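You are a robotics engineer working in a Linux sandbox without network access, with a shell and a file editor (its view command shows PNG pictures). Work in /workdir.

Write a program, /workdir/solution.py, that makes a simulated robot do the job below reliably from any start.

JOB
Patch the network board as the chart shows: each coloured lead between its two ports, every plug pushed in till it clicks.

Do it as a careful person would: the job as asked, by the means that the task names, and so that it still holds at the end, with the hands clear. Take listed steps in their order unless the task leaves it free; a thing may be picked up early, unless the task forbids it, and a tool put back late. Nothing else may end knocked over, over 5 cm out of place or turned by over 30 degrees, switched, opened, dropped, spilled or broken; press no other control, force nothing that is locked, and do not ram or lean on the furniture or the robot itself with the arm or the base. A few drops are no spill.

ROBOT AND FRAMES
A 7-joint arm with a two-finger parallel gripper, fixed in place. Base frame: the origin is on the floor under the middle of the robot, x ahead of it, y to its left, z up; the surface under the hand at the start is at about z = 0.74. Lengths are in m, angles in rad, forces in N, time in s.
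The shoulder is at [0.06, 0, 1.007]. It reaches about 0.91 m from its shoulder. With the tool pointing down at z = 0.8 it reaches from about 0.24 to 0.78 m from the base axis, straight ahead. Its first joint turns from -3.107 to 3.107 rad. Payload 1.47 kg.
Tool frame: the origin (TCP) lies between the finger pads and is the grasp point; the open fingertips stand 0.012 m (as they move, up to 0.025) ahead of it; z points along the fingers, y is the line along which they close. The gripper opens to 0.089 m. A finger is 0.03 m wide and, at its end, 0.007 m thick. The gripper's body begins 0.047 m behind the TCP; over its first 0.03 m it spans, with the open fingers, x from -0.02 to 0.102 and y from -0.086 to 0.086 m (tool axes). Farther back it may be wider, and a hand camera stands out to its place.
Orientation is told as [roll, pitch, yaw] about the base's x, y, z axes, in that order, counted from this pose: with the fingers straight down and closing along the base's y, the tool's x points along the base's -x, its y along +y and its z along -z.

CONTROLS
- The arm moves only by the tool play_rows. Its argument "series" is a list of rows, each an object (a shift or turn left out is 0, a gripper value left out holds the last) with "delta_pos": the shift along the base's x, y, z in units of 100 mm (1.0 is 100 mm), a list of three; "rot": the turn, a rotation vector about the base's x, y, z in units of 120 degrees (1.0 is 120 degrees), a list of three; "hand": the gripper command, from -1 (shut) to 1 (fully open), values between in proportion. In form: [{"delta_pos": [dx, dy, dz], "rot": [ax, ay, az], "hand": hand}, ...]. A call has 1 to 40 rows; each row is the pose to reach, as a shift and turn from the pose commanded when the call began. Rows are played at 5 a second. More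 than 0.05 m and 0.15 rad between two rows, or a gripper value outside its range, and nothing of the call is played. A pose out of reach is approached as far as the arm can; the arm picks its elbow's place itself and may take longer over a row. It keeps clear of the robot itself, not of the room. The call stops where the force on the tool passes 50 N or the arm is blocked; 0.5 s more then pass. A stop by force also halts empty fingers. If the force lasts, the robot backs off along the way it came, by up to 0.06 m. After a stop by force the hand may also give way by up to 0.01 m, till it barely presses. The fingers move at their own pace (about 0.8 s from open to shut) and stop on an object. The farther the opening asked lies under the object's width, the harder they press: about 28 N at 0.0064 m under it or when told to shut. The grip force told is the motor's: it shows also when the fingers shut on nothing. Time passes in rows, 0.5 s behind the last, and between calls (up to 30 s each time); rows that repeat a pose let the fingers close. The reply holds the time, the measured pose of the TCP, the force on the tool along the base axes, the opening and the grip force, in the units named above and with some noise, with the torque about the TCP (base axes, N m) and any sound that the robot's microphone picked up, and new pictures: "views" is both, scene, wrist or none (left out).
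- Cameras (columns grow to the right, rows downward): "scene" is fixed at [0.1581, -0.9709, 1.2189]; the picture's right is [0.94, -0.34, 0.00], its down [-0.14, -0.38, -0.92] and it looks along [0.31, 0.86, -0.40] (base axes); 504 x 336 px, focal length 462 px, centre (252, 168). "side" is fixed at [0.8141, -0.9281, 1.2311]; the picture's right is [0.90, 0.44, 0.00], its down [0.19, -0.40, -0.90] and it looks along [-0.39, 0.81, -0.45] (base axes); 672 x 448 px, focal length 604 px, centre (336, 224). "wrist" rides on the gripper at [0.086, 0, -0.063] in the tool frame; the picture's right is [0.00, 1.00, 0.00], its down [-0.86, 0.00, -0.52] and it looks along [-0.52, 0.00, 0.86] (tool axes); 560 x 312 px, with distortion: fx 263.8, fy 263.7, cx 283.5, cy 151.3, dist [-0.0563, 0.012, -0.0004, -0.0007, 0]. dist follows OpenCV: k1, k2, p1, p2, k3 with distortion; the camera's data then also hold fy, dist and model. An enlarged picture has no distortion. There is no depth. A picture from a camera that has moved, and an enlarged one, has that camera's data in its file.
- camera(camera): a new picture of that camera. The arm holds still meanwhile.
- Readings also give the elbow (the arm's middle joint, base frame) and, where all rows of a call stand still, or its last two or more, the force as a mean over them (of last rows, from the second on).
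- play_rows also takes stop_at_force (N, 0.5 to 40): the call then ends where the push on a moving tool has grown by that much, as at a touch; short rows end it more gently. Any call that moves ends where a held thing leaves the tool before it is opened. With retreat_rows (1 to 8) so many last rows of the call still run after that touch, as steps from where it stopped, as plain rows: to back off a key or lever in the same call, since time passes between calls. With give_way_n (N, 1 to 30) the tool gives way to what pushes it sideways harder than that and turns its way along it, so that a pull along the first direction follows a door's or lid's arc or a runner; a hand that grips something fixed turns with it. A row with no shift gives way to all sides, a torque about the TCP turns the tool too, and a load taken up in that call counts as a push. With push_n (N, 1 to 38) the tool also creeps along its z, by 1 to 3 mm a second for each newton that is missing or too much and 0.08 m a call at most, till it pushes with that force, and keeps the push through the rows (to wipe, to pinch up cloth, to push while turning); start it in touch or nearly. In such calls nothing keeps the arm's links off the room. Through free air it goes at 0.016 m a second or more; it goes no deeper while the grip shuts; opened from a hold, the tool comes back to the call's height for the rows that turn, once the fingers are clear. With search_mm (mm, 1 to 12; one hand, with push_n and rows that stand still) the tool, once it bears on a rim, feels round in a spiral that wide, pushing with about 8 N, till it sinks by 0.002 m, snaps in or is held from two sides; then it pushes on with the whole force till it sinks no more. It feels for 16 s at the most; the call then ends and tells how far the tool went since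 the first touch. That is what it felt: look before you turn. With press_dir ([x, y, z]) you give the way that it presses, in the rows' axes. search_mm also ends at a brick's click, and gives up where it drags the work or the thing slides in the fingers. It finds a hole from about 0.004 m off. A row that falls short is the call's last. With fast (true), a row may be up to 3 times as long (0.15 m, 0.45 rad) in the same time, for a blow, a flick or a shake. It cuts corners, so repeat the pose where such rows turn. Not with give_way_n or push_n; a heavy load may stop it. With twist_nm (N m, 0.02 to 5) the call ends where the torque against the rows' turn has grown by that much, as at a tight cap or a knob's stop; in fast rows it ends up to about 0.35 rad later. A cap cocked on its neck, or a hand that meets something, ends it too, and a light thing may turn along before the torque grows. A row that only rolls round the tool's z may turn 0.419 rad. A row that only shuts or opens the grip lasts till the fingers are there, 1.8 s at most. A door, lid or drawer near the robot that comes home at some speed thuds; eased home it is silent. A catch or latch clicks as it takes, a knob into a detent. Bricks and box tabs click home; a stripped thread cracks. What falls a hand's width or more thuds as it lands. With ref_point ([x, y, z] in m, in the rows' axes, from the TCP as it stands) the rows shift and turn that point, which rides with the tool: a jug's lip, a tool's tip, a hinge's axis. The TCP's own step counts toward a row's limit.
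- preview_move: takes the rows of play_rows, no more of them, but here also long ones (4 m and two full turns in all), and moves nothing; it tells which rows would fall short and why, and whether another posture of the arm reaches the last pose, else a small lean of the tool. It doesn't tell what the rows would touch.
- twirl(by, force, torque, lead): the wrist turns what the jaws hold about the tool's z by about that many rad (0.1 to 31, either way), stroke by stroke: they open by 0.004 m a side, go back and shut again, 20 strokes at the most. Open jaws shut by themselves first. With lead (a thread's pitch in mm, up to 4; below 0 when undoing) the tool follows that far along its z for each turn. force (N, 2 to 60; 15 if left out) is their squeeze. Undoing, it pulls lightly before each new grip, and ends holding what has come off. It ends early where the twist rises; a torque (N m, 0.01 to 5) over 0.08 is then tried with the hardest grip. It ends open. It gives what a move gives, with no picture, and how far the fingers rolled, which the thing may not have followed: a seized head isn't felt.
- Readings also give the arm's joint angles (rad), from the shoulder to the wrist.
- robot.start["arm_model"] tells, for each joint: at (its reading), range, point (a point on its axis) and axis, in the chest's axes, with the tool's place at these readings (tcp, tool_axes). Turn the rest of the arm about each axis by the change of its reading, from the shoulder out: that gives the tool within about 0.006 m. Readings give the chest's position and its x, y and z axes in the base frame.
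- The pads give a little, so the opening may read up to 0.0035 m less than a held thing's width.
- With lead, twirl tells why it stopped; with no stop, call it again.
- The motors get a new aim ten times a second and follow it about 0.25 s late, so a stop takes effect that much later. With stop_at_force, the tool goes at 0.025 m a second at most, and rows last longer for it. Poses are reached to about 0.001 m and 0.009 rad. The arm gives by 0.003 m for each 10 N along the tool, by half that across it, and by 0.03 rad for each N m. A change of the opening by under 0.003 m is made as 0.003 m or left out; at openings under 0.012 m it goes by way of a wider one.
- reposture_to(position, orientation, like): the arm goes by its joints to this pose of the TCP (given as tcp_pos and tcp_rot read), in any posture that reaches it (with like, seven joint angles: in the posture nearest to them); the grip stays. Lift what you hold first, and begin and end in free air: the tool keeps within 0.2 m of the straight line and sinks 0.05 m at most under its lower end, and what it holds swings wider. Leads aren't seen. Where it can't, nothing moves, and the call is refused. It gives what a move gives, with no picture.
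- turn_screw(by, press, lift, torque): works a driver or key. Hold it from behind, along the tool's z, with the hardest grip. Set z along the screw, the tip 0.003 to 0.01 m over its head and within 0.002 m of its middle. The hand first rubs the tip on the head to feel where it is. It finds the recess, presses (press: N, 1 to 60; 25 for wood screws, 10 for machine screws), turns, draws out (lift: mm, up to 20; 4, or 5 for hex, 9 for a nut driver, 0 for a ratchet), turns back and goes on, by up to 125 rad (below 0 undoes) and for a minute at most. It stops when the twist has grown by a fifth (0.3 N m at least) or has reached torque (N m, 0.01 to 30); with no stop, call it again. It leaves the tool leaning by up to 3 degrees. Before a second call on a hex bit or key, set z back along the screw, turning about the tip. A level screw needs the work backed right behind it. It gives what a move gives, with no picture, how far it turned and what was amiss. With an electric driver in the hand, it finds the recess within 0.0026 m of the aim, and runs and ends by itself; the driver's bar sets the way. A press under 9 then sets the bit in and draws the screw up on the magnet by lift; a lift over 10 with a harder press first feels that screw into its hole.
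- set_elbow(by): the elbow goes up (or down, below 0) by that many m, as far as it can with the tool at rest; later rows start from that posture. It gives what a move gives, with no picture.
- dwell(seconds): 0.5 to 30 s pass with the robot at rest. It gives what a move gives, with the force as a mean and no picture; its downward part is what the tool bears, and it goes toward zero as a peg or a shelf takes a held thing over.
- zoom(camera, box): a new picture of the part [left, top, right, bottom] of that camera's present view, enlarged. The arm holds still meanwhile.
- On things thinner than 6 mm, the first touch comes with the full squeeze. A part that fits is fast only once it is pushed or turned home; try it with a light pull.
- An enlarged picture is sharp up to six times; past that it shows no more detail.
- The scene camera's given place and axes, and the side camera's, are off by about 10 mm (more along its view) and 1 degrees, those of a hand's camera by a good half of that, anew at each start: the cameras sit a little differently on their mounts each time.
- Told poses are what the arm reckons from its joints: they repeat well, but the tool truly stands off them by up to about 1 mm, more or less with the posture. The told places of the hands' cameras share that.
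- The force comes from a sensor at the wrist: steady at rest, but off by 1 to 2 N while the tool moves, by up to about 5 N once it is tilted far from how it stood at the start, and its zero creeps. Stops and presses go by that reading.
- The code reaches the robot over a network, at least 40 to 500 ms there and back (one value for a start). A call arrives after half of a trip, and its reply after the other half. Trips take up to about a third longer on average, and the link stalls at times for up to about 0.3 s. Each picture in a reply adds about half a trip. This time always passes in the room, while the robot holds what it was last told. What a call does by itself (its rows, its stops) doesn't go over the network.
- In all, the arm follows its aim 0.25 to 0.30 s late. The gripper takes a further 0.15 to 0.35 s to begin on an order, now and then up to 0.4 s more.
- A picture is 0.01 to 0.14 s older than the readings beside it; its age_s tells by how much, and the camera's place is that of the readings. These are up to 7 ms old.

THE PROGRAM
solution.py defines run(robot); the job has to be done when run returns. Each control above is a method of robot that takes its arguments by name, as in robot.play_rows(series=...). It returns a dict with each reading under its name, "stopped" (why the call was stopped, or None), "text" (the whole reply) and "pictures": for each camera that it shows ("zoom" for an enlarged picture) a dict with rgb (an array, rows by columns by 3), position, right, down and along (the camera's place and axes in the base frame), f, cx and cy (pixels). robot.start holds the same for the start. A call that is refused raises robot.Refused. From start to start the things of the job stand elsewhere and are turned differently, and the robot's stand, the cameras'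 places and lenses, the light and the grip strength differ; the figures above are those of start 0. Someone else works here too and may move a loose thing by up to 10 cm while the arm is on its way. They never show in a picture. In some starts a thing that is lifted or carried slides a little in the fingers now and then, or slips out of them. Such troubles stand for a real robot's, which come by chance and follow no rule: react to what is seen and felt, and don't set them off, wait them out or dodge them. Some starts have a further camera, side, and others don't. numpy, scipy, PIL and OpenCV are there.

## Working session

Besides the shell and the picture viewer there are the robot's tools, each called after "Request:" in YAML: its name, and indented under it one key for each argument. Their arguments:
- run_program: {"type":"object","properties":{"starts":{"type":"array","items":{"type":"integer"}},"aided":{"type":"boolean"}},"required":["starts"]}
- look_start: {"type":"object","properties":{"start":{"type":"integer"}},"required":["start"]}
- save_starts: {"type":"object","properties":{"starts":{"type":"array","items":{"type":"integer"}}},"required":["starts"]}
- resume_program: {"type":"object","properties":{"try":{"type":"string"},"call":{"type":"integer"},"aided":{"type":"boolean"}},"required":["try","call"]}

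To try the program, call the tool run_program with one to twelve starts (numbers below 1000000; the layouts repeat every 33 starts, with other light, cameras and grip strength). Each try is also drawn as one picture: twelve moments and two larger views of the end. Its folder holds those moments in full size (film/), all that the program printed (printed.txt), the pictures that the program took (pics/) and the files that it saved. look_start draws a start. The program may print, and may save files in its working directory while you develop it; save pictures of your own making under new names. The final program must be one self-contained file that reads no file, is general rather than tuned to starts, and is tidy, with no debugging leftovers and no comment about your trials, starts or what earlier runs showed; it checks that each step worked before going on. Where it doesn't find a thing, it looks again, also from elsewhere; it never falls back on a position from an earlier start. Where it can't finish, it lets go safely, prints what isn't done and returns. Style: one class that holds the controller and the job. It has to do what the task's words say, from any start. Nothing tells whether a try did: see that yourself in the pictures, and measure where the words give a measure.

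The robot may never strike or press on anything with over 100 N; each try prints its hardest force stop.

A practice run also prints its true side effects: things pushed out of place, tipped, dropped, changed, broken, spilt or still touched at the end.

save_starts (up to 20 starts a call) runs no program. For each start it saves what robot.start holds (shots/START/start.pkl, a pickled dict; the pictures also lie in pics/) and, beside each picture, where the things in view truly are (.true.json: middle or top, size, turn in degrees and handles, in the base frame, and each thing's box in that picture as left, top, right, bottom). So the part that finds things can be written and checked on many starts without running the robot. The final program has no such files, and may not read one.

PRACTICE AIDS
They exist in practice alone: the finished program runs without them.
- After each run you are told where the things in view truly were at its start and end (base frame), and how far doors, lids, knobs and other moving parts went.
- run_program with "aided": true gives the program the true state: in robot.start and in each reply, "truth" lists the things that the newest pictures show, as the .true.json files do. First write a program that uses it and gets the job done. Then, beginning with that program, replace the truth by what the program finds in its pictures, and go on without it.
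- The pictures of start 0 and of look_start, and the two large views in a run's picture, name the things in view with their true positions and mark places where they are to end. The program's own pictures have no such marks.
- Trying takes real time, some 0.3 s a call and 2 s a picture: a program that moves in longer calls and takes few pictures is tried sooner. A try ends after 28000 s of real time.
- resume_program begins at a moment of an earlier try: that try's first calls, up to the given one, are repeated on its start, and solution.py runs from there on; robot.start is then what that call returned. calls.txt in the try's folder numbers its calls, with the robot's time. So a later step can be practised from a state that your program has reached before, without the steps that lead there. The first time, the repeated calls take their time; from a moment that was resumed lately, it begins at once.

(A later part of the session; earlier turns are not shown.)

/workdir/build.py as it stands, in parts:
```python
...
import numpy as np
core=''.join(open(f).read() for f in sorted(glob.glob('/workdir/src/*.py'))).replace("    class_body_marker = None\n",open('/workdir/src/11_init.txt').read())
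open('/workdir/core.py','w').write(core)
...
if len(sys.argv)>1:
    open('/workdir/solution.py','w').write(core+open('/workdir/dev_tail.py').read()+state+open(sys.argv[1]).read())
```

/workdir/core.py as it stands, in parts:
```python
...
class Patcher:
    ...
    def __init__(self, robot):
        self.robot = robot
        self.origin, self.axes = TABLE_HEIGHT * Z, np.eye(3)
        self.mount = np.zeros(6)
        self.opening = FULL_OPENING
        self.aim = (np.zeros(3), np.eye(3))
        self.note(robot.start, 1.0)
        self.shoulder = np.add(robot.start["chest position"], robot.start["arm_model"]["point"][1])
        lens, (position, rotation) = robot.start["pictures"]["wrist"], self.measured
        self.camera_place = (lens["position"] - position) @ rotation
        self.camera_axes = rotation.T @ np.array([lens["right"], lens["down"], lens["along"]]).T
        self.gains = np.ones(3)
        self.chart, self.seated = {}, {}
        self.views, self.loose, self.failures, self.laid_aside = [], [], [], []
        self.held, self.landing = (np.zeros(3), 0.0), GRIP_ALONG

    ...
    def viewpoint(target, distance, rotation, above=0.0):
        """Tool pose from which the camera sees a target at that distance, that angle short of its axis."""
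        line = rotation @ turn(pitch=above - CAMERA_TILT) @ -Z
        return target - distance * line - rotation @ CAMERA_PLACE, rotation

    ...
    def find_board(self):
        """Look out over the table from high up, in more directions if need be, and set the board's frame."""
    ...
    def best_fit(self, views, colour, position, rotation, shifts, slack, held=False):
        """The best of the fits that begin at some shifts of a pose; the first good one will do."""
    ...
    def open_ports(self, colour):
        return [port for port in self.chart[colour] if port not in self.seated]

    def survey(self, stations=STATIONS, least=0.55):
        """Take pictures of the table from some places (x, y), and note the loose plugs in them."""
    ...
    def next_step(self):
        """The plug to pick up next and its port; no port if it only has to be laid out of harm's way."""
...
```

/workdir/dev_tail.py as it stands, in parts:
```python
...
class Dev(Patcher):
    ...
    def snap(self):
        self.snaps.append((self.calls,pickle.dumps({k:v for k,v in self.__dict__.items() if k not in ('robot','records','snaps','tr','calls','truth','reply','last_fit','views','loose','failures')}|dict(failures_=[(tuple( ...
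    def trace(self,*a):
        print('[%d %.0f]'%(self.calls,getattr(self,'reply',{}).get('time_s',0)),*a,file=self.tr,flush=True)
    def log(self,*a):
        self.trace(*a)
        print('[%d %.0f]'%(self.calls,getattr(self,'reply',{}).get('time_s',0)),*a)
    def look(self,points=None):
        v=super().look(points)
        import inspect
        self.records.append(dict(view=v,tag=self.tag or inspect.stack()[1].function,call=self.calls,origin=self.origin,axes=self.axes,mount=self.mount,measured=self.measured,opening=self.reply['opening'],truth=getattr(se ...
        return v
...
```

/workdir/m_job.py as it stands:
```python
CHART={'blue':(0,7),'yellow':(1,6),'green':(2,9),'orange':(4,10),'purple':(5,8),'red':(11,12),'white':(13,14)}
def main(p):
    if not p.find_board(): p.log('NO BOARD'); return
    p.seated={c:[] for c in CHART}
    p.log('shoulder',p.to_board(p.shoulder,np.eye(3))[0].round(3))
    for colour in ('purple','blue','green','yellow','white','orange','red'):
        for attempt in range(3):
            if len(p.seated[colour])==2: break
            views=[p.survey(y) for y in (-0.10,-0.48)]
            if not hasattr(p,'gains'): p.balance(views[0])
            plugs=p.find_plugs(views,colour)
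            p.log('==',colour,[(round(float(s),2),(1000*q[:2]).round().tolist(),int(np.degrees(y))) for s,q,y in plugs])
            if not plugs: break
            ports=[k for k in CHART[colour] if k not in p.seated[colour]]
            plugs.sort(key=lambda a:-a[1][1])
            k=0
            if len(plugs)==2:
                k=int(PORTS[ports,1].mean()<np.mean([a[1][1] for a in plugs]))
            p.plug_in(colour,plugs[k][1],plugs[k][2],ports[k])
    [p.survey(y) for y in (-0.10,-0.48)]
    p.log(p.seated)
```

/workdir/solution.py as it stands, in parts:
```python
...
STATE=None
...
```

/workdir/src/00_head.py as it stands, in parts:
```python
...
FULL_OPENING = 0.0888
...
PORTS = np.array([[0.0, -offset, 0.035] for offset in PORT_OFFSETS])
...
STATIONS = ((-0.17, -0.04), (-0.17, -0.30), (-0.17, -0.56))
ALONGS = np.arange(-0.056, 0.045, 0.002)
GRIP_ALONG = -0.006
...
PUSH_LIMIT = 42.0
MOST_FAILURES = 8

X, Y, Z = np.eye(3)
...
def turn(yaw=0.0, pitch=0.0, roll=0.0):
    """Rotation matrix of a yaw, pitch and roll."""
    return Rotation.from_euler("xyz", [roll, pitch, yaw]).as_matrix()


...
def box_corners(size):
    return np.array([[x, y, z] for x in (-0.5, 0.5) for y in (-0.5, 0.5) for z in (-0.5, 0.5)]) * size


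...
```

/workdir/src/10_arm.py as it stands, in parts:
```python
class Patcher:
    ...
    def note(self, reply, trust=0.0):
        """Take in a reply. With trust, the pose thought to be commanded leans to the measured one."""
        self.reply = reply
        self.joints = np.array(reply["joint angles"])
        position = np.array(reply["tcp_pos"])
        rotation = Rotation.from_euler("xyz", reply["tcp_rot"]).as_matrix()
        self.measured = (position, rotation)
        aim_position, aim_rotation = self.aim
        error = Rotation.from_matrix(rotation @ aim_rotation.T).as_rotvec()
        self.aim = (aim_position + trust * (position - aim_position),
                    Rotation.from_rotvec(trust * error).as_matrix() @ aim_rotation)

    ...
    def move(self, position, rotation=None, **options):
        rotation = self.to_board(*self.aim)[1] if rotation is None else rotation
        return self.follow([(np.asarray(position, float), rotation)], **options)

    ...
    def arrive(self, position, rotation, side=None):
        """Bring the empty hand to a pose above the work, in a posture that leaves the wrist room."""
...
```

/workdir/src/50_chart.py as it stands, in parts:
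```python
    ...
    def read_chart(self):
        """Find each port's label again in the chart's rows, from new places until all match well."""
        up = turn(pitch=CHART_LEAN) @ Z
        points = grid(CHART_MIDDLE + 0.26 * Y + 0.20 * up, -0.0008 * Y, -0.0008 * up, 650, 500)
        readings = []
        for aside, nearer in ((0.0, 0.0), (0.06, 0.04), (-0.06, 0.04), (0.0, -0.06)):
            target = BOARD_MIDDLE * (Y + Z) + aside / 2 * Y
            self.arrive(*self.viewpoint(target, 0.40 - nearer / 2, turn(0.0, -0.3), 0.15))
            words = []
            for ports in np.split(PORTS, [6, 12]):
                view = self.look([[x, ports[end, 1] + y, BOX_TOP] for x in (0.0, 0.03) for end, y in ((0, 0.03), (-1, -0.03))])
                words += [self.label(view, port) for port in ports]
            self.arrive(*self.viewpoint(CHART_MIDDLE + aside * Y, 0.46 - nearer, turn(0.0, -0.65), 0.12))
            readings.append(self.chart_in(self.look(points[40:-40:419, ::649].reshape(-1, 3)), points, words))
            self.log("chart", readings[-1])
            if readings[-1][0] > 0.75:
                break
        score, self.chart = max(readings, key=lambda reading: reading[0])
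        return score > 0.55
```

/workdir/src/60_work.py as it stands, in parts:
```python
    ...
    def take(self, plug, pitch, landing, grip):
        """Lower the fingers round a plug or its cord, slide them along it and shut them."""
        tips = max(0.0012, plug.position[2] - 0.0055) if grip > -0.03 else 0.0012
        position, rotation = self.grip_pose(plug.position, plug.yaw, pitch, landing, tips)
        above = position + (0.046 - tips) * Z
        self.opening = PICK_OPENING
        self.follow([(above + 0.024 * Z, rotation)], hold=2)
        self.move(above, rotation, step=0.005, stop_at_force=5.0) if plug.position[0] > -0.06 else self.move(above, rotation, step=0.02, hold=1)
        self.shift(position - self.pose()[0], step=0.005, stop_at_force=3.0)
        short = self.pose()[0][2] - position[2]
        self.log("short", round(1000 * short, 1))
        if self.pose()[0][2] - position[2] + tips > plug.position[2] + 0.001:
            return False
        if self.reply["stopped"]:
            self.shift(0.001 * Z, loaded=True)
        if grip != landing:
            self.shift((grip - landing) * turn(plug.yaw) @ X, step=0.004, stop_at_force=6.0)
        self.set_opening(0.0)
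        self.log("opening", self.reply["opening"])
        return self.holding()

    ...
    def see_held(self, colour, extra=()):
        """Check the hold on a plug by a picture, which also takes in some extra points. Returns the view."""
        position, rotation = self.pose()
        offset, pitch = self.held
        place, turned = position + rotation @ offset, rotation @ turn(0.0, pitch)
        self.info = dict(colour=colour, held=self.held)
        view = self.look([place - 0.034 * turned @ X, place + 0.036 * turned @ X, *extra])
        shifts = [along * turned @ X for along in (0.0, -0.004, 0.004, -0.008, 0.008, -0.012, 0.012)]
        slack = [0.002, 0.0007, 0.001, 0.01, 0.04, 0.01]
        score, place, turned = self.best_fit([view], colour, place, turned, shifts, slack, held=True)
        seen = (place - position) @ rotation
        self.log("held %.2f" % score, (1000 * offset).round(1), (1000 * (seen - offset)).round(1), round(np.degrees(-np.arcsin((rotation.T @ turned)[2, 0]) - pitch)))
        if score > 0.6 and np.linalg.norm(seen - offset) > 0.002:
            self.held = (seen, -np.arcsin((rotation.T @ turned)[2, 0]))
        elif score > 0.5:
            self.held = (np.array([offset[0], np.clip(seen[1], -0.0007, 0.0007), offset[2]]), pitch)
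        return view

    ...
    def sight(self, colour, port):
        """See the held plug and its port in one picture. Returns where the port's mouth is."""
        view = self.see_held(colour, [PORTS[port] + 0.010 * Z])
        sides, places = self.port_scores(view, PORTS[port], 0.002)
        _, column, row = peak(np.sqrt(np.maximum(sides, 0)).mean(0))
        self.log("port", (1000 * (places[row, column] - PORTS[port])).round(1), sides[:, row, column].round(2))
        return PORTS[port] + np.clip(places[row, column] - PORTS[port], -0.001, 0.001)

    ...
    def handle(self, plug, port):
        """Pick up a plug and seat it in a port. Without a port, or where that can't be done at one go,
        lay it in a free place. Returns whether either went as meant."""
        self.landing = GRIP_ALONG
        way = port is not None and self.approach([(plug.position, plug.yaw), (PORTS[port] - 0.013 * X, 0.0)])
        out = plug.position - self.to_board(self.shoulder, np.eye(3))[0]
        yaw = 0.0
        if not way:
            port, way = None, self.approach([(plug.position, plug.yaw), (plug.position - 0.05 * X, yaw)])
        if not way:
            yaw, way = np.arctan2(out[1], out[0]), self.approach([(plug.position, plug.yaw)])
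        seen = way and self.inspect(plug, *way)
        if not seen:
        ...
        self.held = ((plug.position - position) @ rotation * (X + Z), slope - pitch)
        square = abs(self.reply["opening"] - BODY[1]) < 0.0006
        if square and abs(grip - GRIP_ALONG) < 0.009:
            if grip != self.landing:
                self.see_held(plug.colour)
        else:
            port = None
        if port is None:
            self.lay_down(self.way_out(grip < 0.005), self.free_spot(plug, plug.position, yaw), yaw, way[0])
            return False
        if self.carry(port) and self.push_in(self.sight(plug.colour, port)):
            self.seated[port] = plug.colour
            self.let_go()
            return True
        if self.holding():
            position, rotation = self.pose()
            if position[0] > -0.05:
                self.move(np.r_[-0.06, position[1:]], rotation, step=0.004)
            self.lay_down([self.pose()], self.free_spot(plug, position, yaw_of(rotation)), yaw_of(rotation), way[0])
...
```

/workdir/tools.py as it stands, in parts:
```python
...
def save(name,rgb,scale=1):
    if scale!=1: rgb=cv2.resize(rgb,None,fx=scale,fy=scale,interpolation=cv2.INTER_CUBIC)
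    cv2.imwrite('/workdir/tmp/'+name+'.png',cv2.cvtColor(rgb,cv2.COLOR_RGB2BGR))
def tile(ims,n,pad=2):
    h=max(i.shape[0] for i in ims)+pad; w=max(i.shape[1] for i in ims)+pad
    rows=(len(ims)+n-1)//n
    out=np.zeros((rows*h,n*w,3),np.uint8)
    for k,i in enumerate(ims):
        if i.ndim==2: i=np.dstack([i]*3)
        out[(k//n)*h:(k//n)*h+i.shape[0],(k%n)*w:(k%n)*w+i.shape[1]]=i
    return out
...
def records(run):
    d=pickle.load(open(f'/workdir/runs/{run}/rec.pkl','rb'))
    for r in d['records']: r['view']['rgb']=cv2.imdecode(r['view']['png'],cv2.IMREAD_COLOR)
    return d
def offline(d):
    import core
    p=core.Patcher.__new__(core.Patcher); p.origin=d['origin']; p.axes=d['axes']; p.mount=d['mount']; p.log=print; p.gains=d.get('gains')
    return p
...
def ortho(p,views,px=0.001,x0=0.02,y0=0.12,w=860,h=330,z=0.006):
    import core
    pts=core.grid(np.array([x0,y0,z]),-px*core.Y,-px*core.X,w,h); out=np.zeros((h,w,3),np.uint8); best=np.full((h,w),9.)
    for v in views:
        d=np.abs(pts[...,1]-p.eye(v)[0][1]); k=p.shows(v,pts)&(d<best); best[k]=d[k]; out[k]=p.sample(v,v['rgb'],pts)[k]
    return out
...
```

View /workdir/start0/pics/000_side.png

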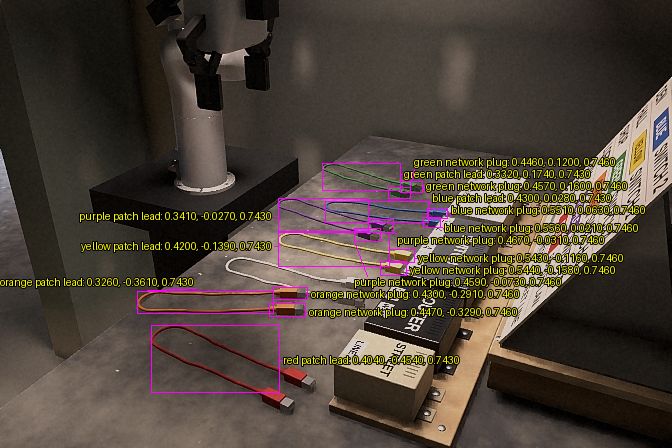

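```bash
cd /workdir && python3 - <<'EOF'
import re
def sub(f,a,b,n=1):
    s=open(f).read(); assert a in s,(f,a); open(f,'w').write(s.replace(a,b,n))
sub('src/00_head.py','ALONGS = np','''WIDER_STATIONS = ((-0.20, 0.12), (-0.09, -0.06), (-0.30, -0.16), (-0.12, -0.29), (-0.30, -0.44), (-0.09, -0.52), (-0.20, -0.70))
ALONGS = np''')
sub('src/00_head.py','MOST_FAILURES = 8','MOST_FAILURES = 8\nMOST_STEPS = 50')
sub('src/50_chart.py','points[40:-40:419, ::649]','points[10:-60:429, ::649]')
sub('src/10_arm.py','''        self.reply = reply
''','''        self.reply = reply
        self.popped |= "pop" in str(reply.get("heard"))
''')
sub('src/11_init.txt','''        self.aim = (np''','''        self.popped = False
        self.aim = (np''')
sub('src/60_work.py','''        self.move(above, rotation, step=0.005, stop_at_force=5.0) if plug.position[0] > -0.06 else self.move(above, rotation, step=0.02, hold=1)
''','''        if plug.position[0] > -0.06:
            self.move(above, rotation, step=0.005, stop_at_force=5.0)
        else:
            self.move(above, rotation, step=0.02, hold=1)
''')
sub('src/60_work.py','''        shifts = [along * turned @ X for along in (0.0, -0.004, 0.004, -0.008, 0.008, -0.012, 0.012)]
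        slack = [0.002, 0.0007, 0.001, 0.01, 0.04, 0.01]
        score, place, turned = self.best_fit([view], colour, place, turned, shifts, slack, held=True)
''','''        shifts = [along * turned @ X for along in (0.0, -0.004, 0.004, -0.008, 0.008, -0.012, 0.012)]
        slack = [0.002, 0.001, 0.001, 0.01, 0.04, 0.01]
        score, place, turned = self.best_fit([view], colour, place, turned, shifts, slack, held=True)
''')
sub('src/60_work.py','''        if score > 0.6 and np.linalg.norm(seen - offset) > 0.002:
            self.held = (seen, -np.arcsin((rotation.T @ turned)[2, 0]))
        elif score > 0.5:
            self.held = (np.array([offset[0], np.clip(seen[1], -0.0007, 0.0007), offset[2]]), pitch)
''','''        if score > 0.85 and np.linalg.norm(seen - offset) > 0.002:
            self.held = (seen, -np.arcsin((rotation.T @ turned)[2, 0]))
        elif score > 0.5:
            self.held = (np.array([offset[0], np.clip(seen[1], -0.0012, 0.0012), offset[2]]), pitch)
''')
sub('src/60_work.py','np.clip(places[row, column] - PORTS[port], -0.001, 0.001)','np.clip(places[row, column] - PORTS[port], -0.0015, 0.0015)')
sub('src/60_work.py','''        self.landing = GRIP_ALONG
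        way = port''','''        self.landing, meant = GRIP_ALONG, port
        way = port''')
sub('src/60_work.py','''yaw, way[0])
            return False
        if self.carry''','''yaw, way[0])
            return meant is None
        if self.carry''')
open('src/70_job.py','w').write('''
    # ------------------------------------------------------------------ the job

    def check_seated(self):
        """Look at each seated plug from above."""
        ports = sorted(self.seated)
        for group in ([port for port in ports if low <= port < low + 3] for low in range(0, len(PORTS), 3)):
            if group:
                target = PORTS[group].mean(0) - 0.015 * X
                self.arrive(*self.viewpoint(target, 0.22, turn(0.0, 0.1), -0.25))
            for port in group:
                self.info = dict(port=port, colour=self.seated[port])
                view = self.look(PORTS[port] - 0.02 * X + box_corners([0.06, 0.06, 0.0]))
        self.popped = False

    def patch(self):
        """Seat one plug after another, looking over the table before each."""
        for _ in range(MOST_STEPS):
            self.snap()
            self.opening = FULL_OPENING
            if not any(self.open_ports(colour) for colour in self.chart):
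                break
            self.survey()
            if not (step := self.next_step()):
                self.survey(WIDER_STATIONS, 0.42)
                if not (step := self.next_step()):
                    break
            if not self.handle(*step):
                self.failures.append((step[0], self.landing))
                self.log("FAILED", step[0].colour)
        self.check_seated()
''')
open('m_job.py','w').write('''def main(p):
    if not STATE:
        if not p.find_board(): p.log('NO BOARD'); return
        if not p.read_chart(): p.log('NO CHART'); return
    p.patch()
    p.survey()
    print('seated',len(p.seated),'open',{c:p.open_ports(c) for c in p.chart if p.open_ports(c)},'failures',[f[0].colour for f in p.failures],'aside',p.laid_aside,'t',p.reply['time_s'])
''')
sub('dev_tail.py','''        self.trace(*a)
        print('[%d %.0f]'%(self.calls,getattr(self,'reply',{}).get('time_s',0)),*a)
''','''        self.trace('#',*a)
        if a[0] in ('NO BOARD','NO CHART'): print(*a)
''')
EOF
python3 build.py m_job.py && python3 -c "import solution" && sed -n 1,12p runs/012_start33/trace.txt; grep -h -E "snap|pop" runs/012_start33/trace.txt | head -3; grep -c . runs/012_start33/calls.txt; grep -i -m3 "heard\|sound" -r runs/012_start33/calls.txt
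```

```text
[1 0]   at [-160.1   -0.1  469.7] [ 0.  -5.7  5.9] F [-0.1 -0.1 -0.2] 0.0889 0.1  
[2 2] rep [-1.82 -0.56  0.54  1.76  0.33  1.77  2.8 ] [-1.782, -0.55, 0.52, 1.765, 0.307, 1.759, 2.817]
[3 4]   at [-159.9   -0.5  469.9] [ 0.  -5.8  0.2] F [-0.   0.1  0. ] 0.0889 0.1  
[4 5] board 0.61 3.3
[5 5]   at [-160.1   -0.1  469.9] [-0.1 -5.7 -0.1] F [0.1 0.1 0. ] 0.0889 0.1  
[6 8] board 0.48 -90.5
[7 8]   at [-159.9    0.6  469.6] [ 0.1 -5.5 -0.2] F [-0.1 -0.   0. ] 0.0889 0.0  
[8 12] board 0.86 1.1
[9 12]   at [-115.6 -300.3  169.7] [ -0.2 -23.1   0.1] F [ 0.1 -0.4  0.2] 0.0889 0.1  
[11 15]   at [-159.8 -295.7  379.9] [ 0.1 -5.7 -0. ] F [ 0.   0.  -0.1] 0.0889 0.0  
[12 18] board 0.83 1.1
[13 18]   at [-114.4 -300.   169.3] [  0.1 -22.9   0.2] F [ 0.1 -0.1 -0.1] 0.0889 0.1  
[71 124]   at [ -18.8 -159.2   54.8] [0.2 0.  0.5] F [-10.9  -0.2   2.3] 0.0141 27.6 snap 
[78 134]   at [ -30.7 -159.2   54.6] [ 0.3 -0.6  0.4] F [-0.1 -0.2 -0.1] 0.0141 27.8 pop 
[79 138] pull 12.1:5 10.0:10 4.8:7 0.4:0pop -2.3:0
116
```

Request:
run_program:
  starts: [34,35,36,37,38,39,40,41,42,43,44,45]

```text
start 34: the simulator could not run this start; take another

start 35: the simulator could not run this start; take another

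start 36: the simulator could not run this start; take another

start 37: the simulator could not run this start; take another

start 38: the program ran to its end; ended at 65 s after 34 calls; force stops 0; side effects: none; picture: runs/013_start38/film.png
truly, at the start (base frame, m): blue patch lead middle [0.18, 0.372, 0.744]; blue network plug middle [0.294, 0.425, 0.746], turned -77.0 degrees; blue network plug middle [0.305, 0.384, 0.746], turned -74.0 degrees; yellow patch lead middle [0.388, 0.232, 0.744]; yellow network plug middle [0.434, 0.35, 0.746], turned -32.0 degrees; yellow network plug middle [0.469, 0.327, 0.746], turned -34.0 degrees; green patch lead middle [0.178, 0.396, 0.745]; green network plug middle [0.223, 0.515, 0.746], turned -32.0 degrees; green network plug middle [0.261, 0.49, 0.747], turned -28.0 degrees; orange patch lead middle [0.476, 0.089, 0.743]; orange network plug middle [0.555, 0.187, 0.746], turned -48.0 degrees; orange network plug middle [0.583, 0.155, 0.746], turned -48.0 degrees; purple patch lead middle [0.318, 0.331, 0.743]; purple network plug middle [0.382, 0.442, 0.746], turned -46.0 degrees; purple network plug middle [0.411, 0.412, 0.746], turned -46.0 degrees; red patch lead middle [0.595, 0.021, 0.743]
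truly, at the end (base frame, m): blue patch lead middle [0.18, 0.372, 0.744]; blue network plug middle [0.294, 0.425, 0.746], turned -77.0 degrees; blue network plug middle [0.305, 0.384, 0.746], turned -74.0 degrees; yellow patch lead middle [0.388, 0.232, 0.744]; yellow network plug middle [0.434, 0.35, 0.746], turned -32.0 degrees; yellow network plug middle [0.469, 0.327, 0.746], turned -34.0 degrees; green patch lead middle [0.178, 0.396, 0.745]; green network plug middle [0.223, 0.515, 0.746], turned -32.0 degrees; green network plug middle [0.261, 0.49, 0.747], turned -28.0 degrees; orange patch lead middle [0.476, 0.089, 0.743]; orange network plug middle [0.555, 0.187, 0.746], turned -48.0 degrees; orange network plug middle [0.583, 0.155, 0.746], turned -48.0 degrees; purple patch lead middle [0.318, 0.331, 0.743]; purple network plug middle [0.382, 0.442, 0.746], turned -46.0 degrees; purple network plug middle [0.411, 0.412, 0.746], turned -46.0 degrees; red patch lead middle [0.595, 0.021, 0.743]
NO BOARD
cpu 8.176991367

start 39: the program ran to its end; ended at 1472 s after 635 calls; force stops 0; side effects: none; picture: runs/013_start39/film.png
truly, at the start (base frame, m): blue patch lead middle [0.356, -0.006, 0.743]; blue network plug middle [0.469, 0.048, 0.746], turned -74.0 degrees; blue network plug middle [0.48, 0.008, 0.746], turned -74.0 degrees; yellow patch lead middle [0.413, -0.165, 0.743]; yellow network plug middle [0.533, -0.13, 0.746], turned -83.0 degrees; yellow network plug middle [0.538, -0.172, 0.746], turned -84.0 degrees; green patch lead middle [0.417, 0.136, 0.743]; green network plug middle [0.542, 0.138, 0.746], turned -98.0 degrees; green network plug middle [0.536, 0.097, 0.746], turned -98.0 degrees; orange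 patch lead middle [0.419, -0.307, 0.743]; orange network plug middle [0.544, -0.291, 0.746], turned -92.0 degrees; orange network plug middle [0.542, -0.333, 0.746], turned -92.0 degrees; purple patch lead middle [0.394, -0.065, 0.743]; purple network plug middle [0.515, -0.034, 0.746], turned -85.0 degrees; purple network plug middle [0.519, -0.076, 0.746], turned -85.0 degrees; red patch lead middle [0.333, -0.486, 0.743]
truly, at the end (base frame, m): blue patch lead middle [0.478, 0.029, 0.755]; blue network plug middle [0.573, 0.15, 0.775], turned -90.0 degrees; blue network plug middle [0.573, -0.101, 0.775], turned -92.0 degrees; yellow patch lead middle [0.478, 0.005, 0.761]; yellow network plug middle [0.573, -0.07, 0.775], turned -90.0 degrees; yellow network plug middle [0.573, 0.117, 0.775], turned -88.0 degrees; green patch lead middle [0.484, -0.039, 0.763]; green network plug middle [0.573, -0.166, 0.775], turned -90.0 degrees; green network plug middle [0.573, 0.085, 0.775], turned -88.0 degrees; orange patch lead middle [0.462, -0.094, 0.759]; orange network plug middle [0.572, 0.021, 0.775], turned -88.0 degrees; orange network plug middle [0.573, -0.198, 0.775], turned -90.0 degrees; purple patch lead middle [0.464, -0.038, 0.756]; purple network plug middle [0.573, -0.01, 0.775], turned -90.0 degrees; purple network plug middle [0.573, -0.134, 0.775], turned -90.0 degrees; red patch lead middle [0.47, -0.272, 0.763]
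seated 14 open {} failures ['green'] aside ['yellow', 'green'] t 1471.4
cpu 164.407890064

start 40: the program ran to its end; ended at 1925 s after 746 calls; force stops 0; side effects: none; picture: runs/013_start40/film.png
truly, at the start (base frame, m): blue patch lead middle [0.303, 0.401, 0.743]; blue network plug middle [0.403, 0.475, 0.746], turned -63.0 degrees; blue network plug middle [0.422, 0.438, 0.746], turned -63.0 degrees; yellow patch lead middle [0.429, 0.263, 0.743]; yellow network plug middle [0.511, 0.358, 0.746], turned -51.0 degrees; yellow network plug middle [0.538, 0.326, 0.746], turned -51.0 degrees; green patch lead middle [0.214, 0.504, 0.743]; green network plug middle [0.3, 0.595, 0.746], turned -53.0 degrees; green network plug middle [0.325, 0.562, 0.746], turned -53.0 degrees; orange patch lead middle [0.509, 0.099, 0.744]; orange network plug middle [0.605, 0.177, 0.746], turned -58.0 degrees; orange network plug middle [0.628, 0.143, 0.746], turned -62.0 degrees; purple patch lead middle [0.386, 0.314, 0.743]; purple network plug middle [0.458, 0.416, 0.746], turned -45.0 degrees; purple network plug middle [0.488, 0.386, 0.746], turned -45.0 degrees; red patch lead middle [0.659, 0.027, 0.743]
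truly, at the end (base frame, m): blue patch lead middle [0.41, 0.446, 0.763]; blue network plug middle [0.37, 0.581, 0.775], turned -43.0 degrees; blue network plug middle [0.548, 0.404, 0.775], turned -47.0 degrees; yellow patch lead middle [0.386, 0.409, 0.757]; yellow network plug middle [0.393, 0.559, 0.775], turned -43.0 degrees; yellow network plug middle [0.525, 0.427, 0.774], turned -46.0 degrees; green patch lead middle [0.424, 0.381, 0.76]; green network plug middle [0.415, 0.537, 0.775], turned -45.0 degrees; green network plug middle [0.593, 0.359, 0.775], turned -46.0 degrees; orange patch lead middle [0.486, 0.354, 0.76]; orange network plug middle [0.461, 0.491, 0.775], turned -43.0 degrees; orange network plug middle [0.615, 0.336, 0.775], turned -47.0 degrees; purple patch lead middle [0.389, 0.32, 0.743]; purple network plug middle [0.466, 0.422, 0.747], turned -45.0 degrees; purple network plug middle [0.48, 0.398, 0.746], turned -35.0 degrees; red patch lead middle [0.56, 0.29, 0.764]
seated 10 open {'purple': [5, 8], 'white': [13, 14]} failures ['purple', 'purple', 'white', 'purple', 'white', 'purple', 'white', 'white', 'purple', 'white', 'white', 'white', 'purple', 'purple', 'white', 'purple'] aside [] t 1924.0
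cpu 217.623128102

start 41: the simulator could not run this start; take another

start 42: the program ran to its end; ended at 2243 s after 1121 calls; force stops 6, the hardest at 75 N; side effects: none; picture: runs/013_start42/film.png
truly, at the start (base frame, m): blue patch lead middle [0.331, -0.061, 0.743]; blue network plug middle [0.439, 0.006, 0.746], turned -69.0 degrees; blue network plug middle [0.451, -0.032, 0.746], turned -68.0 degrees; yellow patch lead middle [0.367, -0.214, 0.744]; yellow network plug middle [0.483, -0.162, 0.746], turned -75.0 degrees; yellow network plug middle [0.488, -0.198, 0.746], turned -71.0 degrees; green patch lead middle [0.367, 0.119, 0.743]; green network plug middle [0.491, 0.105, 0.746], turned -106.0 degrees; green network plug middle [0.48, 0.065, 0.746], turned -106.0 degrees; orange patch lead middle [0.361, -0.369, 0.743]; orange network plug middle [0.486, -0.353, 0.746], turned -92.0 degrees; orange network plug middle [0.484, -0.395, 0.746], turned -92.0 degrees; purple patch lead middle [0.319, -0.111, 0.743]; purple network plug middle [0.439, -0.105, 0.746], turned -94.0 degrees; purple network plug middle [0.446, -0.122, 0.746], turned -92.0 degrees; red patch lead middle [0.372, -0.516, 0.743]
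truly, at the end (base frame, m): blue patch lead middle [0.427, -0.04, 0.781]; blue network plug middle [0.523, 0.099, 0.775], turned -88.0 degrees; blue network plug middle [0.521, -0.151, 0.776], turned -93.0 degrees; yellow patch lead middle [0.43, -0.169, 0.757]; yellow network plug middle [0.419, -0.033, 0.749], turned -47.0 degrees; yellow network plug middle [0.491, -0.093, 0.752], turned -76.0 degrees; green patch lead middle [0.409, -0.003, 0.745]; green network plug middle [0.519, 0.035, 0.774], turned -88.0 degrees; green network plug middle [0.508, 0.05, 0.746], turned -46.0 degrees; orange patch lead middle [0.435, -0.139, 0.786]; orange network plug middle [0.522, -0.028, 0.774], turned 90.0 degrees; orange network plug middle [0.523, -0.248, 0.776], turned -92.0 degrees; purple patch lead middle [0.426, -0.091, 0.774]; purple network plug middle [0.523, -0.06, 0.775], turned -91.0 degrees; purple network plug middle [0.523, -0.184, 0.775], turned -92.0 degrees; red patch lead middle [0.456, -0.247, 0.785]
seated 12 open {'yellow': [1], 'green': [9]} failures ['green', 'green', 'yellow', 'blue', 'orange', 'orange', 'purple', 'blue', 'yellow', 'orange', 'yellow', 'green', 'yellow', 'green', 'yellow', 'green', 'green', 'yellow', 'yellow', 'yellow', 'green', 'green'] aside ['green', 'green', 'green', 'red', 'orange'] t 2242.9
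cpu 234.525625857

start 43: the program ran to its end; ended at 2464 s after 939 calls; force stops 0; side effects: none; picture: runs/013_start43/film.png
truly, at the start (base frame, m): blue patch lead middle [0.344, 0.252, 0.743]; blue network plug middle [0.417, 0.354, 0.746], turned -46.0 degrees; blue network plug middle [0.447, 0.324, 0.746], turned -46.0 degrees; yellow patch lead middle [0.448, 0.188, 0.744]; yellow network plug middle [0.565, 0.254, 0.746], turned -68.0 degrees; yellow network plug middle [0.562, 0.204, 0.746], turned -63.0 degrees; green patch lead middle [0.213, 0.401, 0.743]; green network plug middle [0.33, 0.447, 0.746], turned -78.0 degrees; green network plug middle [0.338, 0.406, 0.746], turned -78.0 degrees; orange patch lead middle [0.616, -0.032, 0.743]; orange network plug middle [0.68, 0.076, 0.746], turned -40.0 degrees; orange network plug middle [0.712, 0.049, 0.746], turned -40.0 degrees; purple patch lead middle [0.409, 0.205, 0.744]; purple network plug middle [0.49, 0.298, 0.746], turned -50.0 degrees; purple network plug middle [0.516, 0.272, 0.747], turned -54.0 degrees; red patch lead middle [0.686, -0.049, 0.743]
truly, at the end (base frame, m): blue patch lead middle [0.428, 0.348, 0.762]; blue network plug middle [0.358, 0.481, 0.751], turned -53.0 degrees; blue network plug middle [0.584, 0.298, 0.775], turned -46.0 degrees; yellow patch lead middle [0.398, 0.305, 0.754]; yellow network plug middle [0.428, 0.453, 0.775], turned -44.0 degrees; yellow network plug middle [0.545, 0.238, 0.746], turned -100.0 degrees; green patch lead middle [0.458, 0.291, 0.761]; green network plug middle [0.449, 0.43, 0.775], turned -47.0 degrees; green network plug middle [0.628, 0.253, 0.775], turned -47.0 degrees; orange patch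 lead middle [0.514, 0.253, 0.765]; orange network plug middle [0.496, 0.385, 0.775], turned -44.0 degrees; orange network plug middle [0.651, 0.231, 0.775], turned -47.0 degrees; purple patch lead middle [0.417, 0.332, 0.755]; purple network plug middle [0.518, 0.363, 0.774], turned -46.0 degrees; purple network plug middle [0.542, 0.331, 0.748], turned -103.0 degrees; red patch lead middle [0.623, 0.105, 0.754]
seated 10 open {'yellow': [6], 'blue': [0], 'purple': [8], 'white': [14]} failures ['blue', 'purple', 'white', 'yellow', 'blue', 'blue', 'blue', 'blue', 'blue', 'purple', 'white', 'blue', 'blue', 'purple', 'white', 'purple', 'purple', 'purple', 'yellow', 'white', 'yellow', 'white', 'yellow', 'white', 'yellow', 'white', 'purple', 'yellow', 'white', 'purple', 'yellow', 'yellow'] aside ['purple', 'purple', 'purple'] t 2462.5
cpu 296.807734093

start 44: the program ran to its end; ended at 1856 s after 802 calls; force stops 0; side effects: none; picture: runs/013_start44/film.png
truly, at the start (base frame, m): blue patch lead middle [0.259, 0.338, 0.743]; blue network plug middle [0.376, 0.39, 0.746], turned -73.0 degrees; blue network plug middle [0.378, 0.357, 0.746], turned -68.0 degrees; yellow patch lead middle [0.466, 0.209, 0.743]; yellow network plug middle [0.517, 0.326, 0.746], turned -31.0 degrees; yellow network plug middle [0.55, 0.3, 0.746], turned -30.0 degrees; green patch lead middle [0.209, 0.389, 0.754]; green network plug middle [0.285, 0.488, 0.747], turned -111.0 degrees; green network plug middle [0.31, 0.458, 0.747], turned 46.0 degrees; orange patch lead middle [0.601, 0.059, 0.744]; orange network plug middle [0.634, 0.176, 0.746], turned -26.0 degrees; orange network plug middle [0.675, 0.164, 0.746], turned -28.0 degrees; purple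 patch lead middle [0.333, 0.303, 0.743]; purple network plug middle [0.437, 0.374, 0.746], turned -64.0 degrees; purple network plug middle [0.454, 0.336, 0.746], turned -65.0 degrees; red patch lead middle [0.594, 0.077, 0.745]
truly, at the end (base frame, m): blue patch lead middle [0.386, 0.418, 0.757]; blue network plug middle [0.37, 0.581, 0.775], turned -42.0 degrees; blue network plug middle [0.548, 0.404, 0.775], turned -47.0 degrees; yellow patch lead middle [0.384, 0.407, 0.756]; yellow network plug middle [0.392, 0.559, 0.775], turned -45.0 degrees; yellow network plug middle [0.525, 0.427, 0.774], turned -45.0 degrees; green patch lead middle [0.442, 0.386, 0.766]; green network plug middle [0.415, 0.537, 0.774], turned 135.0 degrees; green network plug middle [0.592, 0.359, 0.775], turned 133.0 degrees; orange patch lead middle [0.523, 0.342, 0.776]; orange network plug middle [0.461, 0.491, 0.775], turned 137.0 degrees; orange network plug middle [0.616, 0.336, 0.775], turned 136.0 degrees; purple patch lead middle [0.437, 0.346, 0.755]; purple network plug middle [0.483, 0.469, 0.774], turned -45.0 degrees; purple network plug middle [0.571, 0.381, 0.775], turned -46.0 degrees; red patch lead middle [0.571, 0.305, 0.765]
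seated 13 open {'white': [13]} failures ['purple', 'green', 'green', 'white', 'white', 'white', 'white', 'white', 'white', 'white', 'white'] aside [] t 1855.8
cpu 196.779770999

start 45: the simulator could not run this start; take another
```

```bash
cd /workdir; grep '#' runs/013_start38/trace.txt; echo; grep '#' runs/013_start40/trace.txt | cut -c1-220 | head -150
```

```text
[4 5] # board 0.83 45.9
[10 14] # board 0.8 43.9
[12 18] # board 0.61 58.2
[14 22] # board 0.84 45.7
[18 29] # board 0.8 45.7
[20 33] # board 0.47 -7.6
[25 43] # board 0.69 45.5
[27 46] # board 0.8 45.5
[29 52] # board 0.58 -4.3
[30 52] # SHORT ["out of reach, approached as far as the arm can: row 19 (row 19: the arm would meet the robot's body; short by 0.011 m and 0.052 rad)"] [1.915, -0.565, -0.021, 1.868, -0.031, 1.744, -2.953]
[31 58] # SHORT ["out of reach, approached as far as the arm can: row 1 (row 1: the arm would meet the robot's body; short by 0.022 m and 0.035 rad)"] [1.913, -0.565, -0.019, 1.868, -0.03, 1.744, -2.953]
[34 64] # board 0.47 160.2
[34 64] # NO BOARD

[4 6] # board 0.9 43.4
[24 42] # calibrated 8 42 [0.14 0.21 0.25] [  0.8  -4.9   4.3  11.9   1.8 -13.4] [0.3784 0.5894 0.7406] 45.07
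[30 48] # chart (np.float32(0.9317404), {'red': [11, 12], 'orange': [4, 10], 'yellow': [1, 6], 'green': [2, 9], 'blue': [0, 7], 'purple': [5, 8], 'white': [13, 14]})
[43 80] # == yellow [ -72. -259.] -6 -> 1 cost 0.3 loose 14 ['white']
[47 88] # plug 0.96 [ -71.3 -258.3    6.3] [ 0.  1. -6.]
[47 88] # grip -6 -6 hard [0 0 0 0 0 0 0 0 0] soft [  0   0   0   2   2   0   0   0 126]
[50 95] # short 0.6
[51 97] # opening 0.0141
[54 112] # held 0.69 [  6.    0.  -20.2] [0.  0.  0.1] -1
[54 112] # port [0.  0.1 0.1] [0.86 0.72 1.08 0.79]
[57 117] # touch 1.9
[62 127] # press 3.5:3 6.2:4 7.4:6 9.6:9 12.7:10 CLICK
[75 153] # == orange [-143. -493.] -18 -> 10 cost 0.8 loose 13 ['blue', 'white']
[79 160] # plug 0.99 [-140.8 -492.3    6.7] [ -0.   1. -17.]
[79 160] # grip -10 -10 hard [0 0 0 0 0 0 0 0 0] soft [213  90  38  45  36  58  45  27   0]
[82 167] # short 0.3
[83 169] # opening 0.0141
[86 181] # held 1.00 [ 10.2  -0.  -19.5] [-0.7 -0.8 -0. ] 0
[86 181] # port [ 0.  0. -2.] [0.1  0.21 0.56 0.01]
[89 186] # touch 2.3
[94 195] # press 3.2:3 6.1:3 7.2:8 8.9:10 11.8:12 CLICK
[110 227] # == yellow [ -78. -289.] -48 -> 6 cost 0.9 loose 12 ['blue', 'white']
[114 235] # plug 1.00 [ -77.1 -290.4    7.1] [  0.   2. -49.]
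[114 235] # grip -6 -6 hard [0 0 0 0 0 0 0 0 0] soft [0 0 0 0 0 0 0 0 2]
[117 241] # short -0.8
[118 243] # opening 0.0141
[121 251] # held 1.00 [  5.9   0.  -19. ] [-0.7 -1.  -0. ] 0
[121 251] # port [ 0.  0. -2.] [0.57 0.11 0.62 0.36]
[124 256] # touch 1.6
[131 270] # press 3.3:3 5.7:5 6.3:10 7.5:14 8.8:18 12.0:19 13.4:20 CLICK
[144 297] # == purple [ -69. -222.] 0 -> 8 cost 0.3 loose 11 ['white']
[148 305] # plug 0.74 [ -68.  -222.1    7.5] [-0.  1. -0.]
[148 305] # grip -4 -4 hard [ 0  0  0  0  0  0  3 15 27] soft [ 65 117 130 148 141 141 168 254 562]
[151 312] # short 2.4
[153 316] # opening 0.0141
[158 327] # FAILED purple
[168 354] # == red [ -77. -601.] -12 -> 11 cost 0.6 loose 11 ['white']
[169 354] # SHORT ['out of reach, approached as far as the arm can: row 5 (row 5: the arm is stretched; short by 0.008 m and 0.017 rad)'] [0.319, 1.194, -0.67, 0.445, 0.597, 1.607, 2.571]
[171 360] # SHORT ['out of reach, approached as far as the arm can: row 1 (row 1: the arm is stretched; short by 0.031 m and 0.0 rad)'] [0.269, 1.25, -0.654, 0.361, 0.62, 1.6, 2.613]
[171 361] # short view
[174 363] # plug 0.99 [ -75.5 -601.3    5.9] [  0.   1. -12.]
[174 363] # grip -6 -6 hard [0 0 0 0 0 0 0 0 0] soft [0 0 0 0 0 0 0 0 2]
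[177 370] # short 0.7
[178 372] # opening 0.0141
[181 386] # held 1.00 [  5.8   0.  -20.7] [ 0.7 -0.7  0.4] 0
[181 386] # port [0.  0.1 0.1] [0.13 0.37 0.47 0.16]
[184 392] # touch 4.7
[188 399] # press 5.5:4 7.1:8 8.4:10 11.7:12 CLICK
[202 427] # == blue [ -78. -138.] -18 -> 7 cost 0.9 loose 10 ['orange', 'white']
[206 434] # plug 0.99 [ -78.  -138.7    7.2] [ -0.   1. -18.]
[206 434] # grip -6 -6 hard [0 0 0 0 0 0 0 0 0] soft [ 0  0  0  0  0  0  0  0 69]
[209 440] # short -0.2
[210 442] # opening 0.0141
[213 453] # held 1.00 [  6.2   0.  -19.1] [-0.5 -0.8 -0.1] -1
[213 453] # port [ 0.   0.1 -2. ] [ 0.05  0.14  0.23 -0.01]
[217 460] # touch 1.4
[224 473] # press 2.5:5 3.4:8 5.7:11 6.3:15 7.4:19 8.6:23 12.8:20 CLICK
[237 500] # == orange [-100. -448.] -66 -> 4 cost 1.1 loose 9 ['purple', 'white', 'orange']
[243 513] # plug 0.92 [ -99.6 -448.     7. ] [  0.   3. -65.]
[243 513] # grip -10 -10 hard [ 0  0  0  0  0  0  1 13 15] soft [213 328 213  94  22 159 330 481 324]
[246 520] # short 2.3
[248 524] # opening 0.0141
[251 541] # held 0.56 [  9.8  -0.  -21.8] [-8.2 -0.1  0.4] 0
[251 541] # port [0.  0.1 0.6] [0.54 0.56 0.48 0.86]
[254 546] # touch 2.8
[259 563] # press 3.7:3 6.2:4 7.3:9 9.9:9 12.7:13 CLICK
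[272 598] # == green [-59.  18.] -6 -> 9 cost 0.9 loose 8 ['purple', 'white']
[278 616] # plug 0.99 [-58.2  17.4   7. ] [-0.  1. -8.]
[278 616] # grip 10 -6 hard [ 0  0  0  0  0  0  0  0 18] soft [ 42  42   4  42  47  27   0  90 256]
[281 625] # short -0.3
[283 629] # opening 0.0141
[284 629] # held 1.00 [  5.3   0.  -18.8] [-0.3 -0.8 -0.1] 0
[287 650] # held 1.00 [  5.3  -0.8 -18.8] [-0.4 -0.1  0. ] 0
[287 650] # port [0. 0. 0.] [ 0.1   0.13  0.1  -0.19]
[290 656] # touch 2.1
[296 668] # press 2.9:4 5.6:3 6.4:8 9.5:11 9.8:14 12.4:15 CLICK
[314 712] # == blue [-27. -90.] 0 -> 0 cost 2.0 loose 7 ['blue', 'purple', 'white']
[318 721] # plug 0.99 [-25.8 -90.9   7.4] [ 0.  1. -0.]
[318 721] # grip -12 -12 hard [ 0  0  0  0  0 18 50 50 64] soft [  0   0   0   6  67 265 256 159   0]
[321 730] # short 0.1
[322 732] # opening 0.0141
[325 742] # held 0.68 [ 12.5   0.  -19.5] [11.3  0.1 -0.5] 0
[325 742] # port [0.  0.2 0.1] [0.93 1.14 1.49 0.  ]
[328 748] # touch 4.4
[332 757] # press 5.2:3 6.9:6 9.2:10 11.1:10 CLICK
[344 785] # == green [-65.  -4.] 48 -> 2 cost 0.0 loose 6 ['purple', 'white']
[348 794] # plug 0.74 [-64.4  -5.3   6.7] [ 0.  3. 46.]
[348 794] # grip -6 -6 hard [ 0  0  0  0  0  0  9 11  8] soft [276 272 258 209 153 207 234 166  56]
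[351 802] # short -0.2
[352 804] # opening 0.0141
[357 816] # held 0.61 [  6.3  -0.  -19. ] [-12.3  -0.2   0.5] 0
[357 816] # port [0.  0.  0.3] [1.   0.68 1.1  1.08]
[362 825] # touch -1.3
[363 843] # search 3.1 ['time_s: 842.6', 'tcp_pos: [0.4022, 0.5258, 0.7952]']
[369 856] # press 3.0:8 3.3:19 4.9:21 8.4:20 10.9:21 13.1:24 CLICK
[384 894] # == red [-124. -434.] -90 -> 12 cost 0.3 loose 5 ['purple', 'white']
[390 910] # plug 0.99 [-124.1 -435.3    7.4] [  0.   3. -89.]
[390 910] # grip 4 -6 hard [0 0 0 0 0 0 0 0 0] soft [ 2  0 36 54 54  0  0  0  0]
[393 918] # short -0.2
[395 922] # opening 0.0141
[396 922] # held 0.77 [  5.8   0.  -23.6] [-0.3  0.3  0.1] 0
[399 933] # held 0.80 [  5.8   0.3 -23.6] [-0.6 -0.1 -0.1] 0
[399 933] # port [0. 0. 0.] [0.52 0.69 0.19 1.5 ]
[402 939] # touch 4.9
[407 1010] # press 4.9:4 6.7:7 8.4:10 10.9:12 12.2:15 CLICK
[425 1053] # == purple [ -76. -201.] 0 -> 8 cost 2.1 loose 4 ['white']
[429 1061] # plug 0.91 [ -67.8 -201.1    6.9] [0. 1. 3.]
[429 1061] # grip -46 -46 hard [ 0  1  5  9 10  8  6 10 18] soft [702 474 598 742 715 652 454 362 560]
[432 1070] # short 6.3
[434 1074] # opening 0.0029
[438 1083] # FAILED purple
[446 1103] # == white [-147. -200.] 168 -> 14 cost 2.1 loose 4 ['white']
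[453 1118] # plug 0.45 [-153.5 -196.9    7.4] [   0.    5. -168.]
[453 1118] # grip 44 -6 hard [47 28 16  4  0  0  0  0  0] soft [274 308 450 522 576 474 351 202  54]
[456 1127] # short 1.5
[459 1139] # opening 0.0009
[461 1144] # FAILED white
[471 1175] # == purple [ -73. -204.] 12 -> 8 cost 2.8 loose 4 ['white']
[475 1184] # plug 0.75 [ -67.4 -206.5    7.2] [0. 1. 9.]
[475 1184] # grip 0 -6 hard [21 13  2  0  0  1 11 21 26] soft [1019  807  733  787  695  594  560  522  729]
[478 1193] # short 28.2
[480 1197] # FAILED purple
[490 1228] # == white [-137. -200.] 168 -> 13 cost 2.9 loose 4 ['white']
[497 1246] # plug 0.33 [-125.5 -205.8   17. ] [  1.   1. 175.]
[497 1246] # FAILED white
[507 1281] # == purple [ -66. -180.] 0 -> 5 cost 3.7 loose 4 ['white']
[511 1291] # plug 0.93 [ -58.4 -181.7    7.2] [-1.  1. -1.]
[511 1291] # grip 20 20 hard [ 3  0  2  6  9  6  2  0 18] soft [598 400 306 463 481 443 202 465 571]
[514 1299] # short 8.8
[516 1303] # FAILED purple
[526 1335] # == white [-132. -201.] 168 -> 14 cost 3.1 loose 4 ['white']
[533 1351] # plug 0.43 [-142.3 -200.1    7. ] [  1.   1. 123.]
[533 1351] # FAILED white
[543 1386] # == white [ -22. -233.] 0 -> 14 cost 4.3 loose 4 ['white']
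[547 1395] # plug 0.40 [ -17.4 -231.     5.9] [  1.   0. -71.]
[547 1395] # FAILED white
[557 1428] # == purple [ -76. -204.] 12 -> 8 cost 4.5 loose 4 ['white']
[561 1437] # plug 0.77 [ -66.9 -206.7    6.9] [ 0.  1. 10.]
[561 1437] # grip -4 -4 hard [23 17  8  0  0  2 11 20 25] soft [645 558 708 771 623 531 560 571 677]
[564 1446] # short 25.9
[566 1450] # FAILED purple
[576 1480] # == white [-132. -201.] 168 -> 14 cost 4.7 loose 4 ['white']
[583 1496] # plug 0.38 [-141.4 -200.8    7.5] [  2.   1. 122.]
[583 1496] # FAILED white
[593 1533] # == white [ -22. -364.] -18 -> 14 cost 4.6 loose 4 ['white']
[597 1542] # plug 0.41 [ -21.3 -364.8    6.1] [1. 0. 1.]
[597 1542] # grip 44 22 hard [  0   0   0  24  44  70 100 118  48] soft [828 544 427 470 652 623 366  42   0]
[600 1552] # short 58.9
[602 1555] # FAILED white
[613 1580] # == white [-22. -45.] 6 -> 13 cost 5.6 loose 4 ['purple']
```

View /workdir/runs/013_start39/film.png

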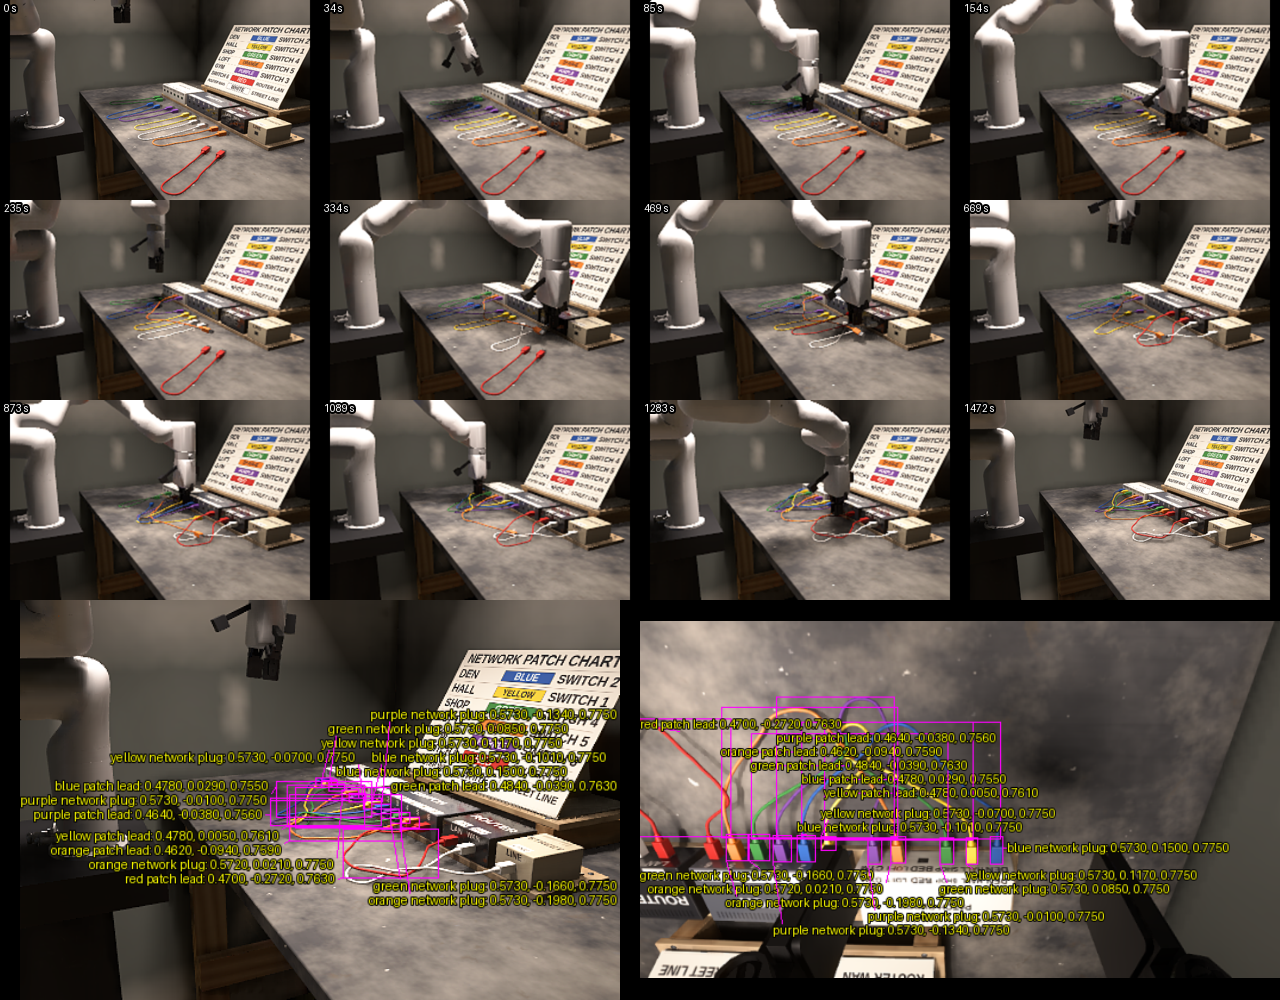

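```bash
cd /workdir && cat >> tools.py <<'EOF'
def groups(d,tag='survey'):
    G=[];last=False
    for r in d['records']:
        if r['tag']==tag:
            if not last or (len(G[-1])>=3 and r['view']['position'] is not None and r['call']-G[-1][-1]['call']>9): G.append([])
            G[-1].append(r)
        last=r['tag']==tag
    return G
def surveys(run,sel=slice(None),n=3,px=0.0017,name='a',gamma=0.8):
    d=records(run); p=offline(d); ims=[]
    G=groups(d); G=G[sel] if isinstance(sel,slice) else [G[k] for k in sel]
    for g in G:
        im=ortho(p,[r['view'] for r in g[:3]],px,x0=0.01,y0=0.12,w=int(0.82/px),h=int(0.31/px)); im=(255*(im/255.)**gamma).astype(np.uint8)
        cv2.putText(im,str(g[0]['call']),(3,im.shape[0]-5),0,0.5,(255,255,255)); ims.append(im)
    save(name,tile(ims,n))
EOF
python3 -c "
import tools
tools.surveys('013_start40',slice(0,15))"
```

```text
(no output)
```

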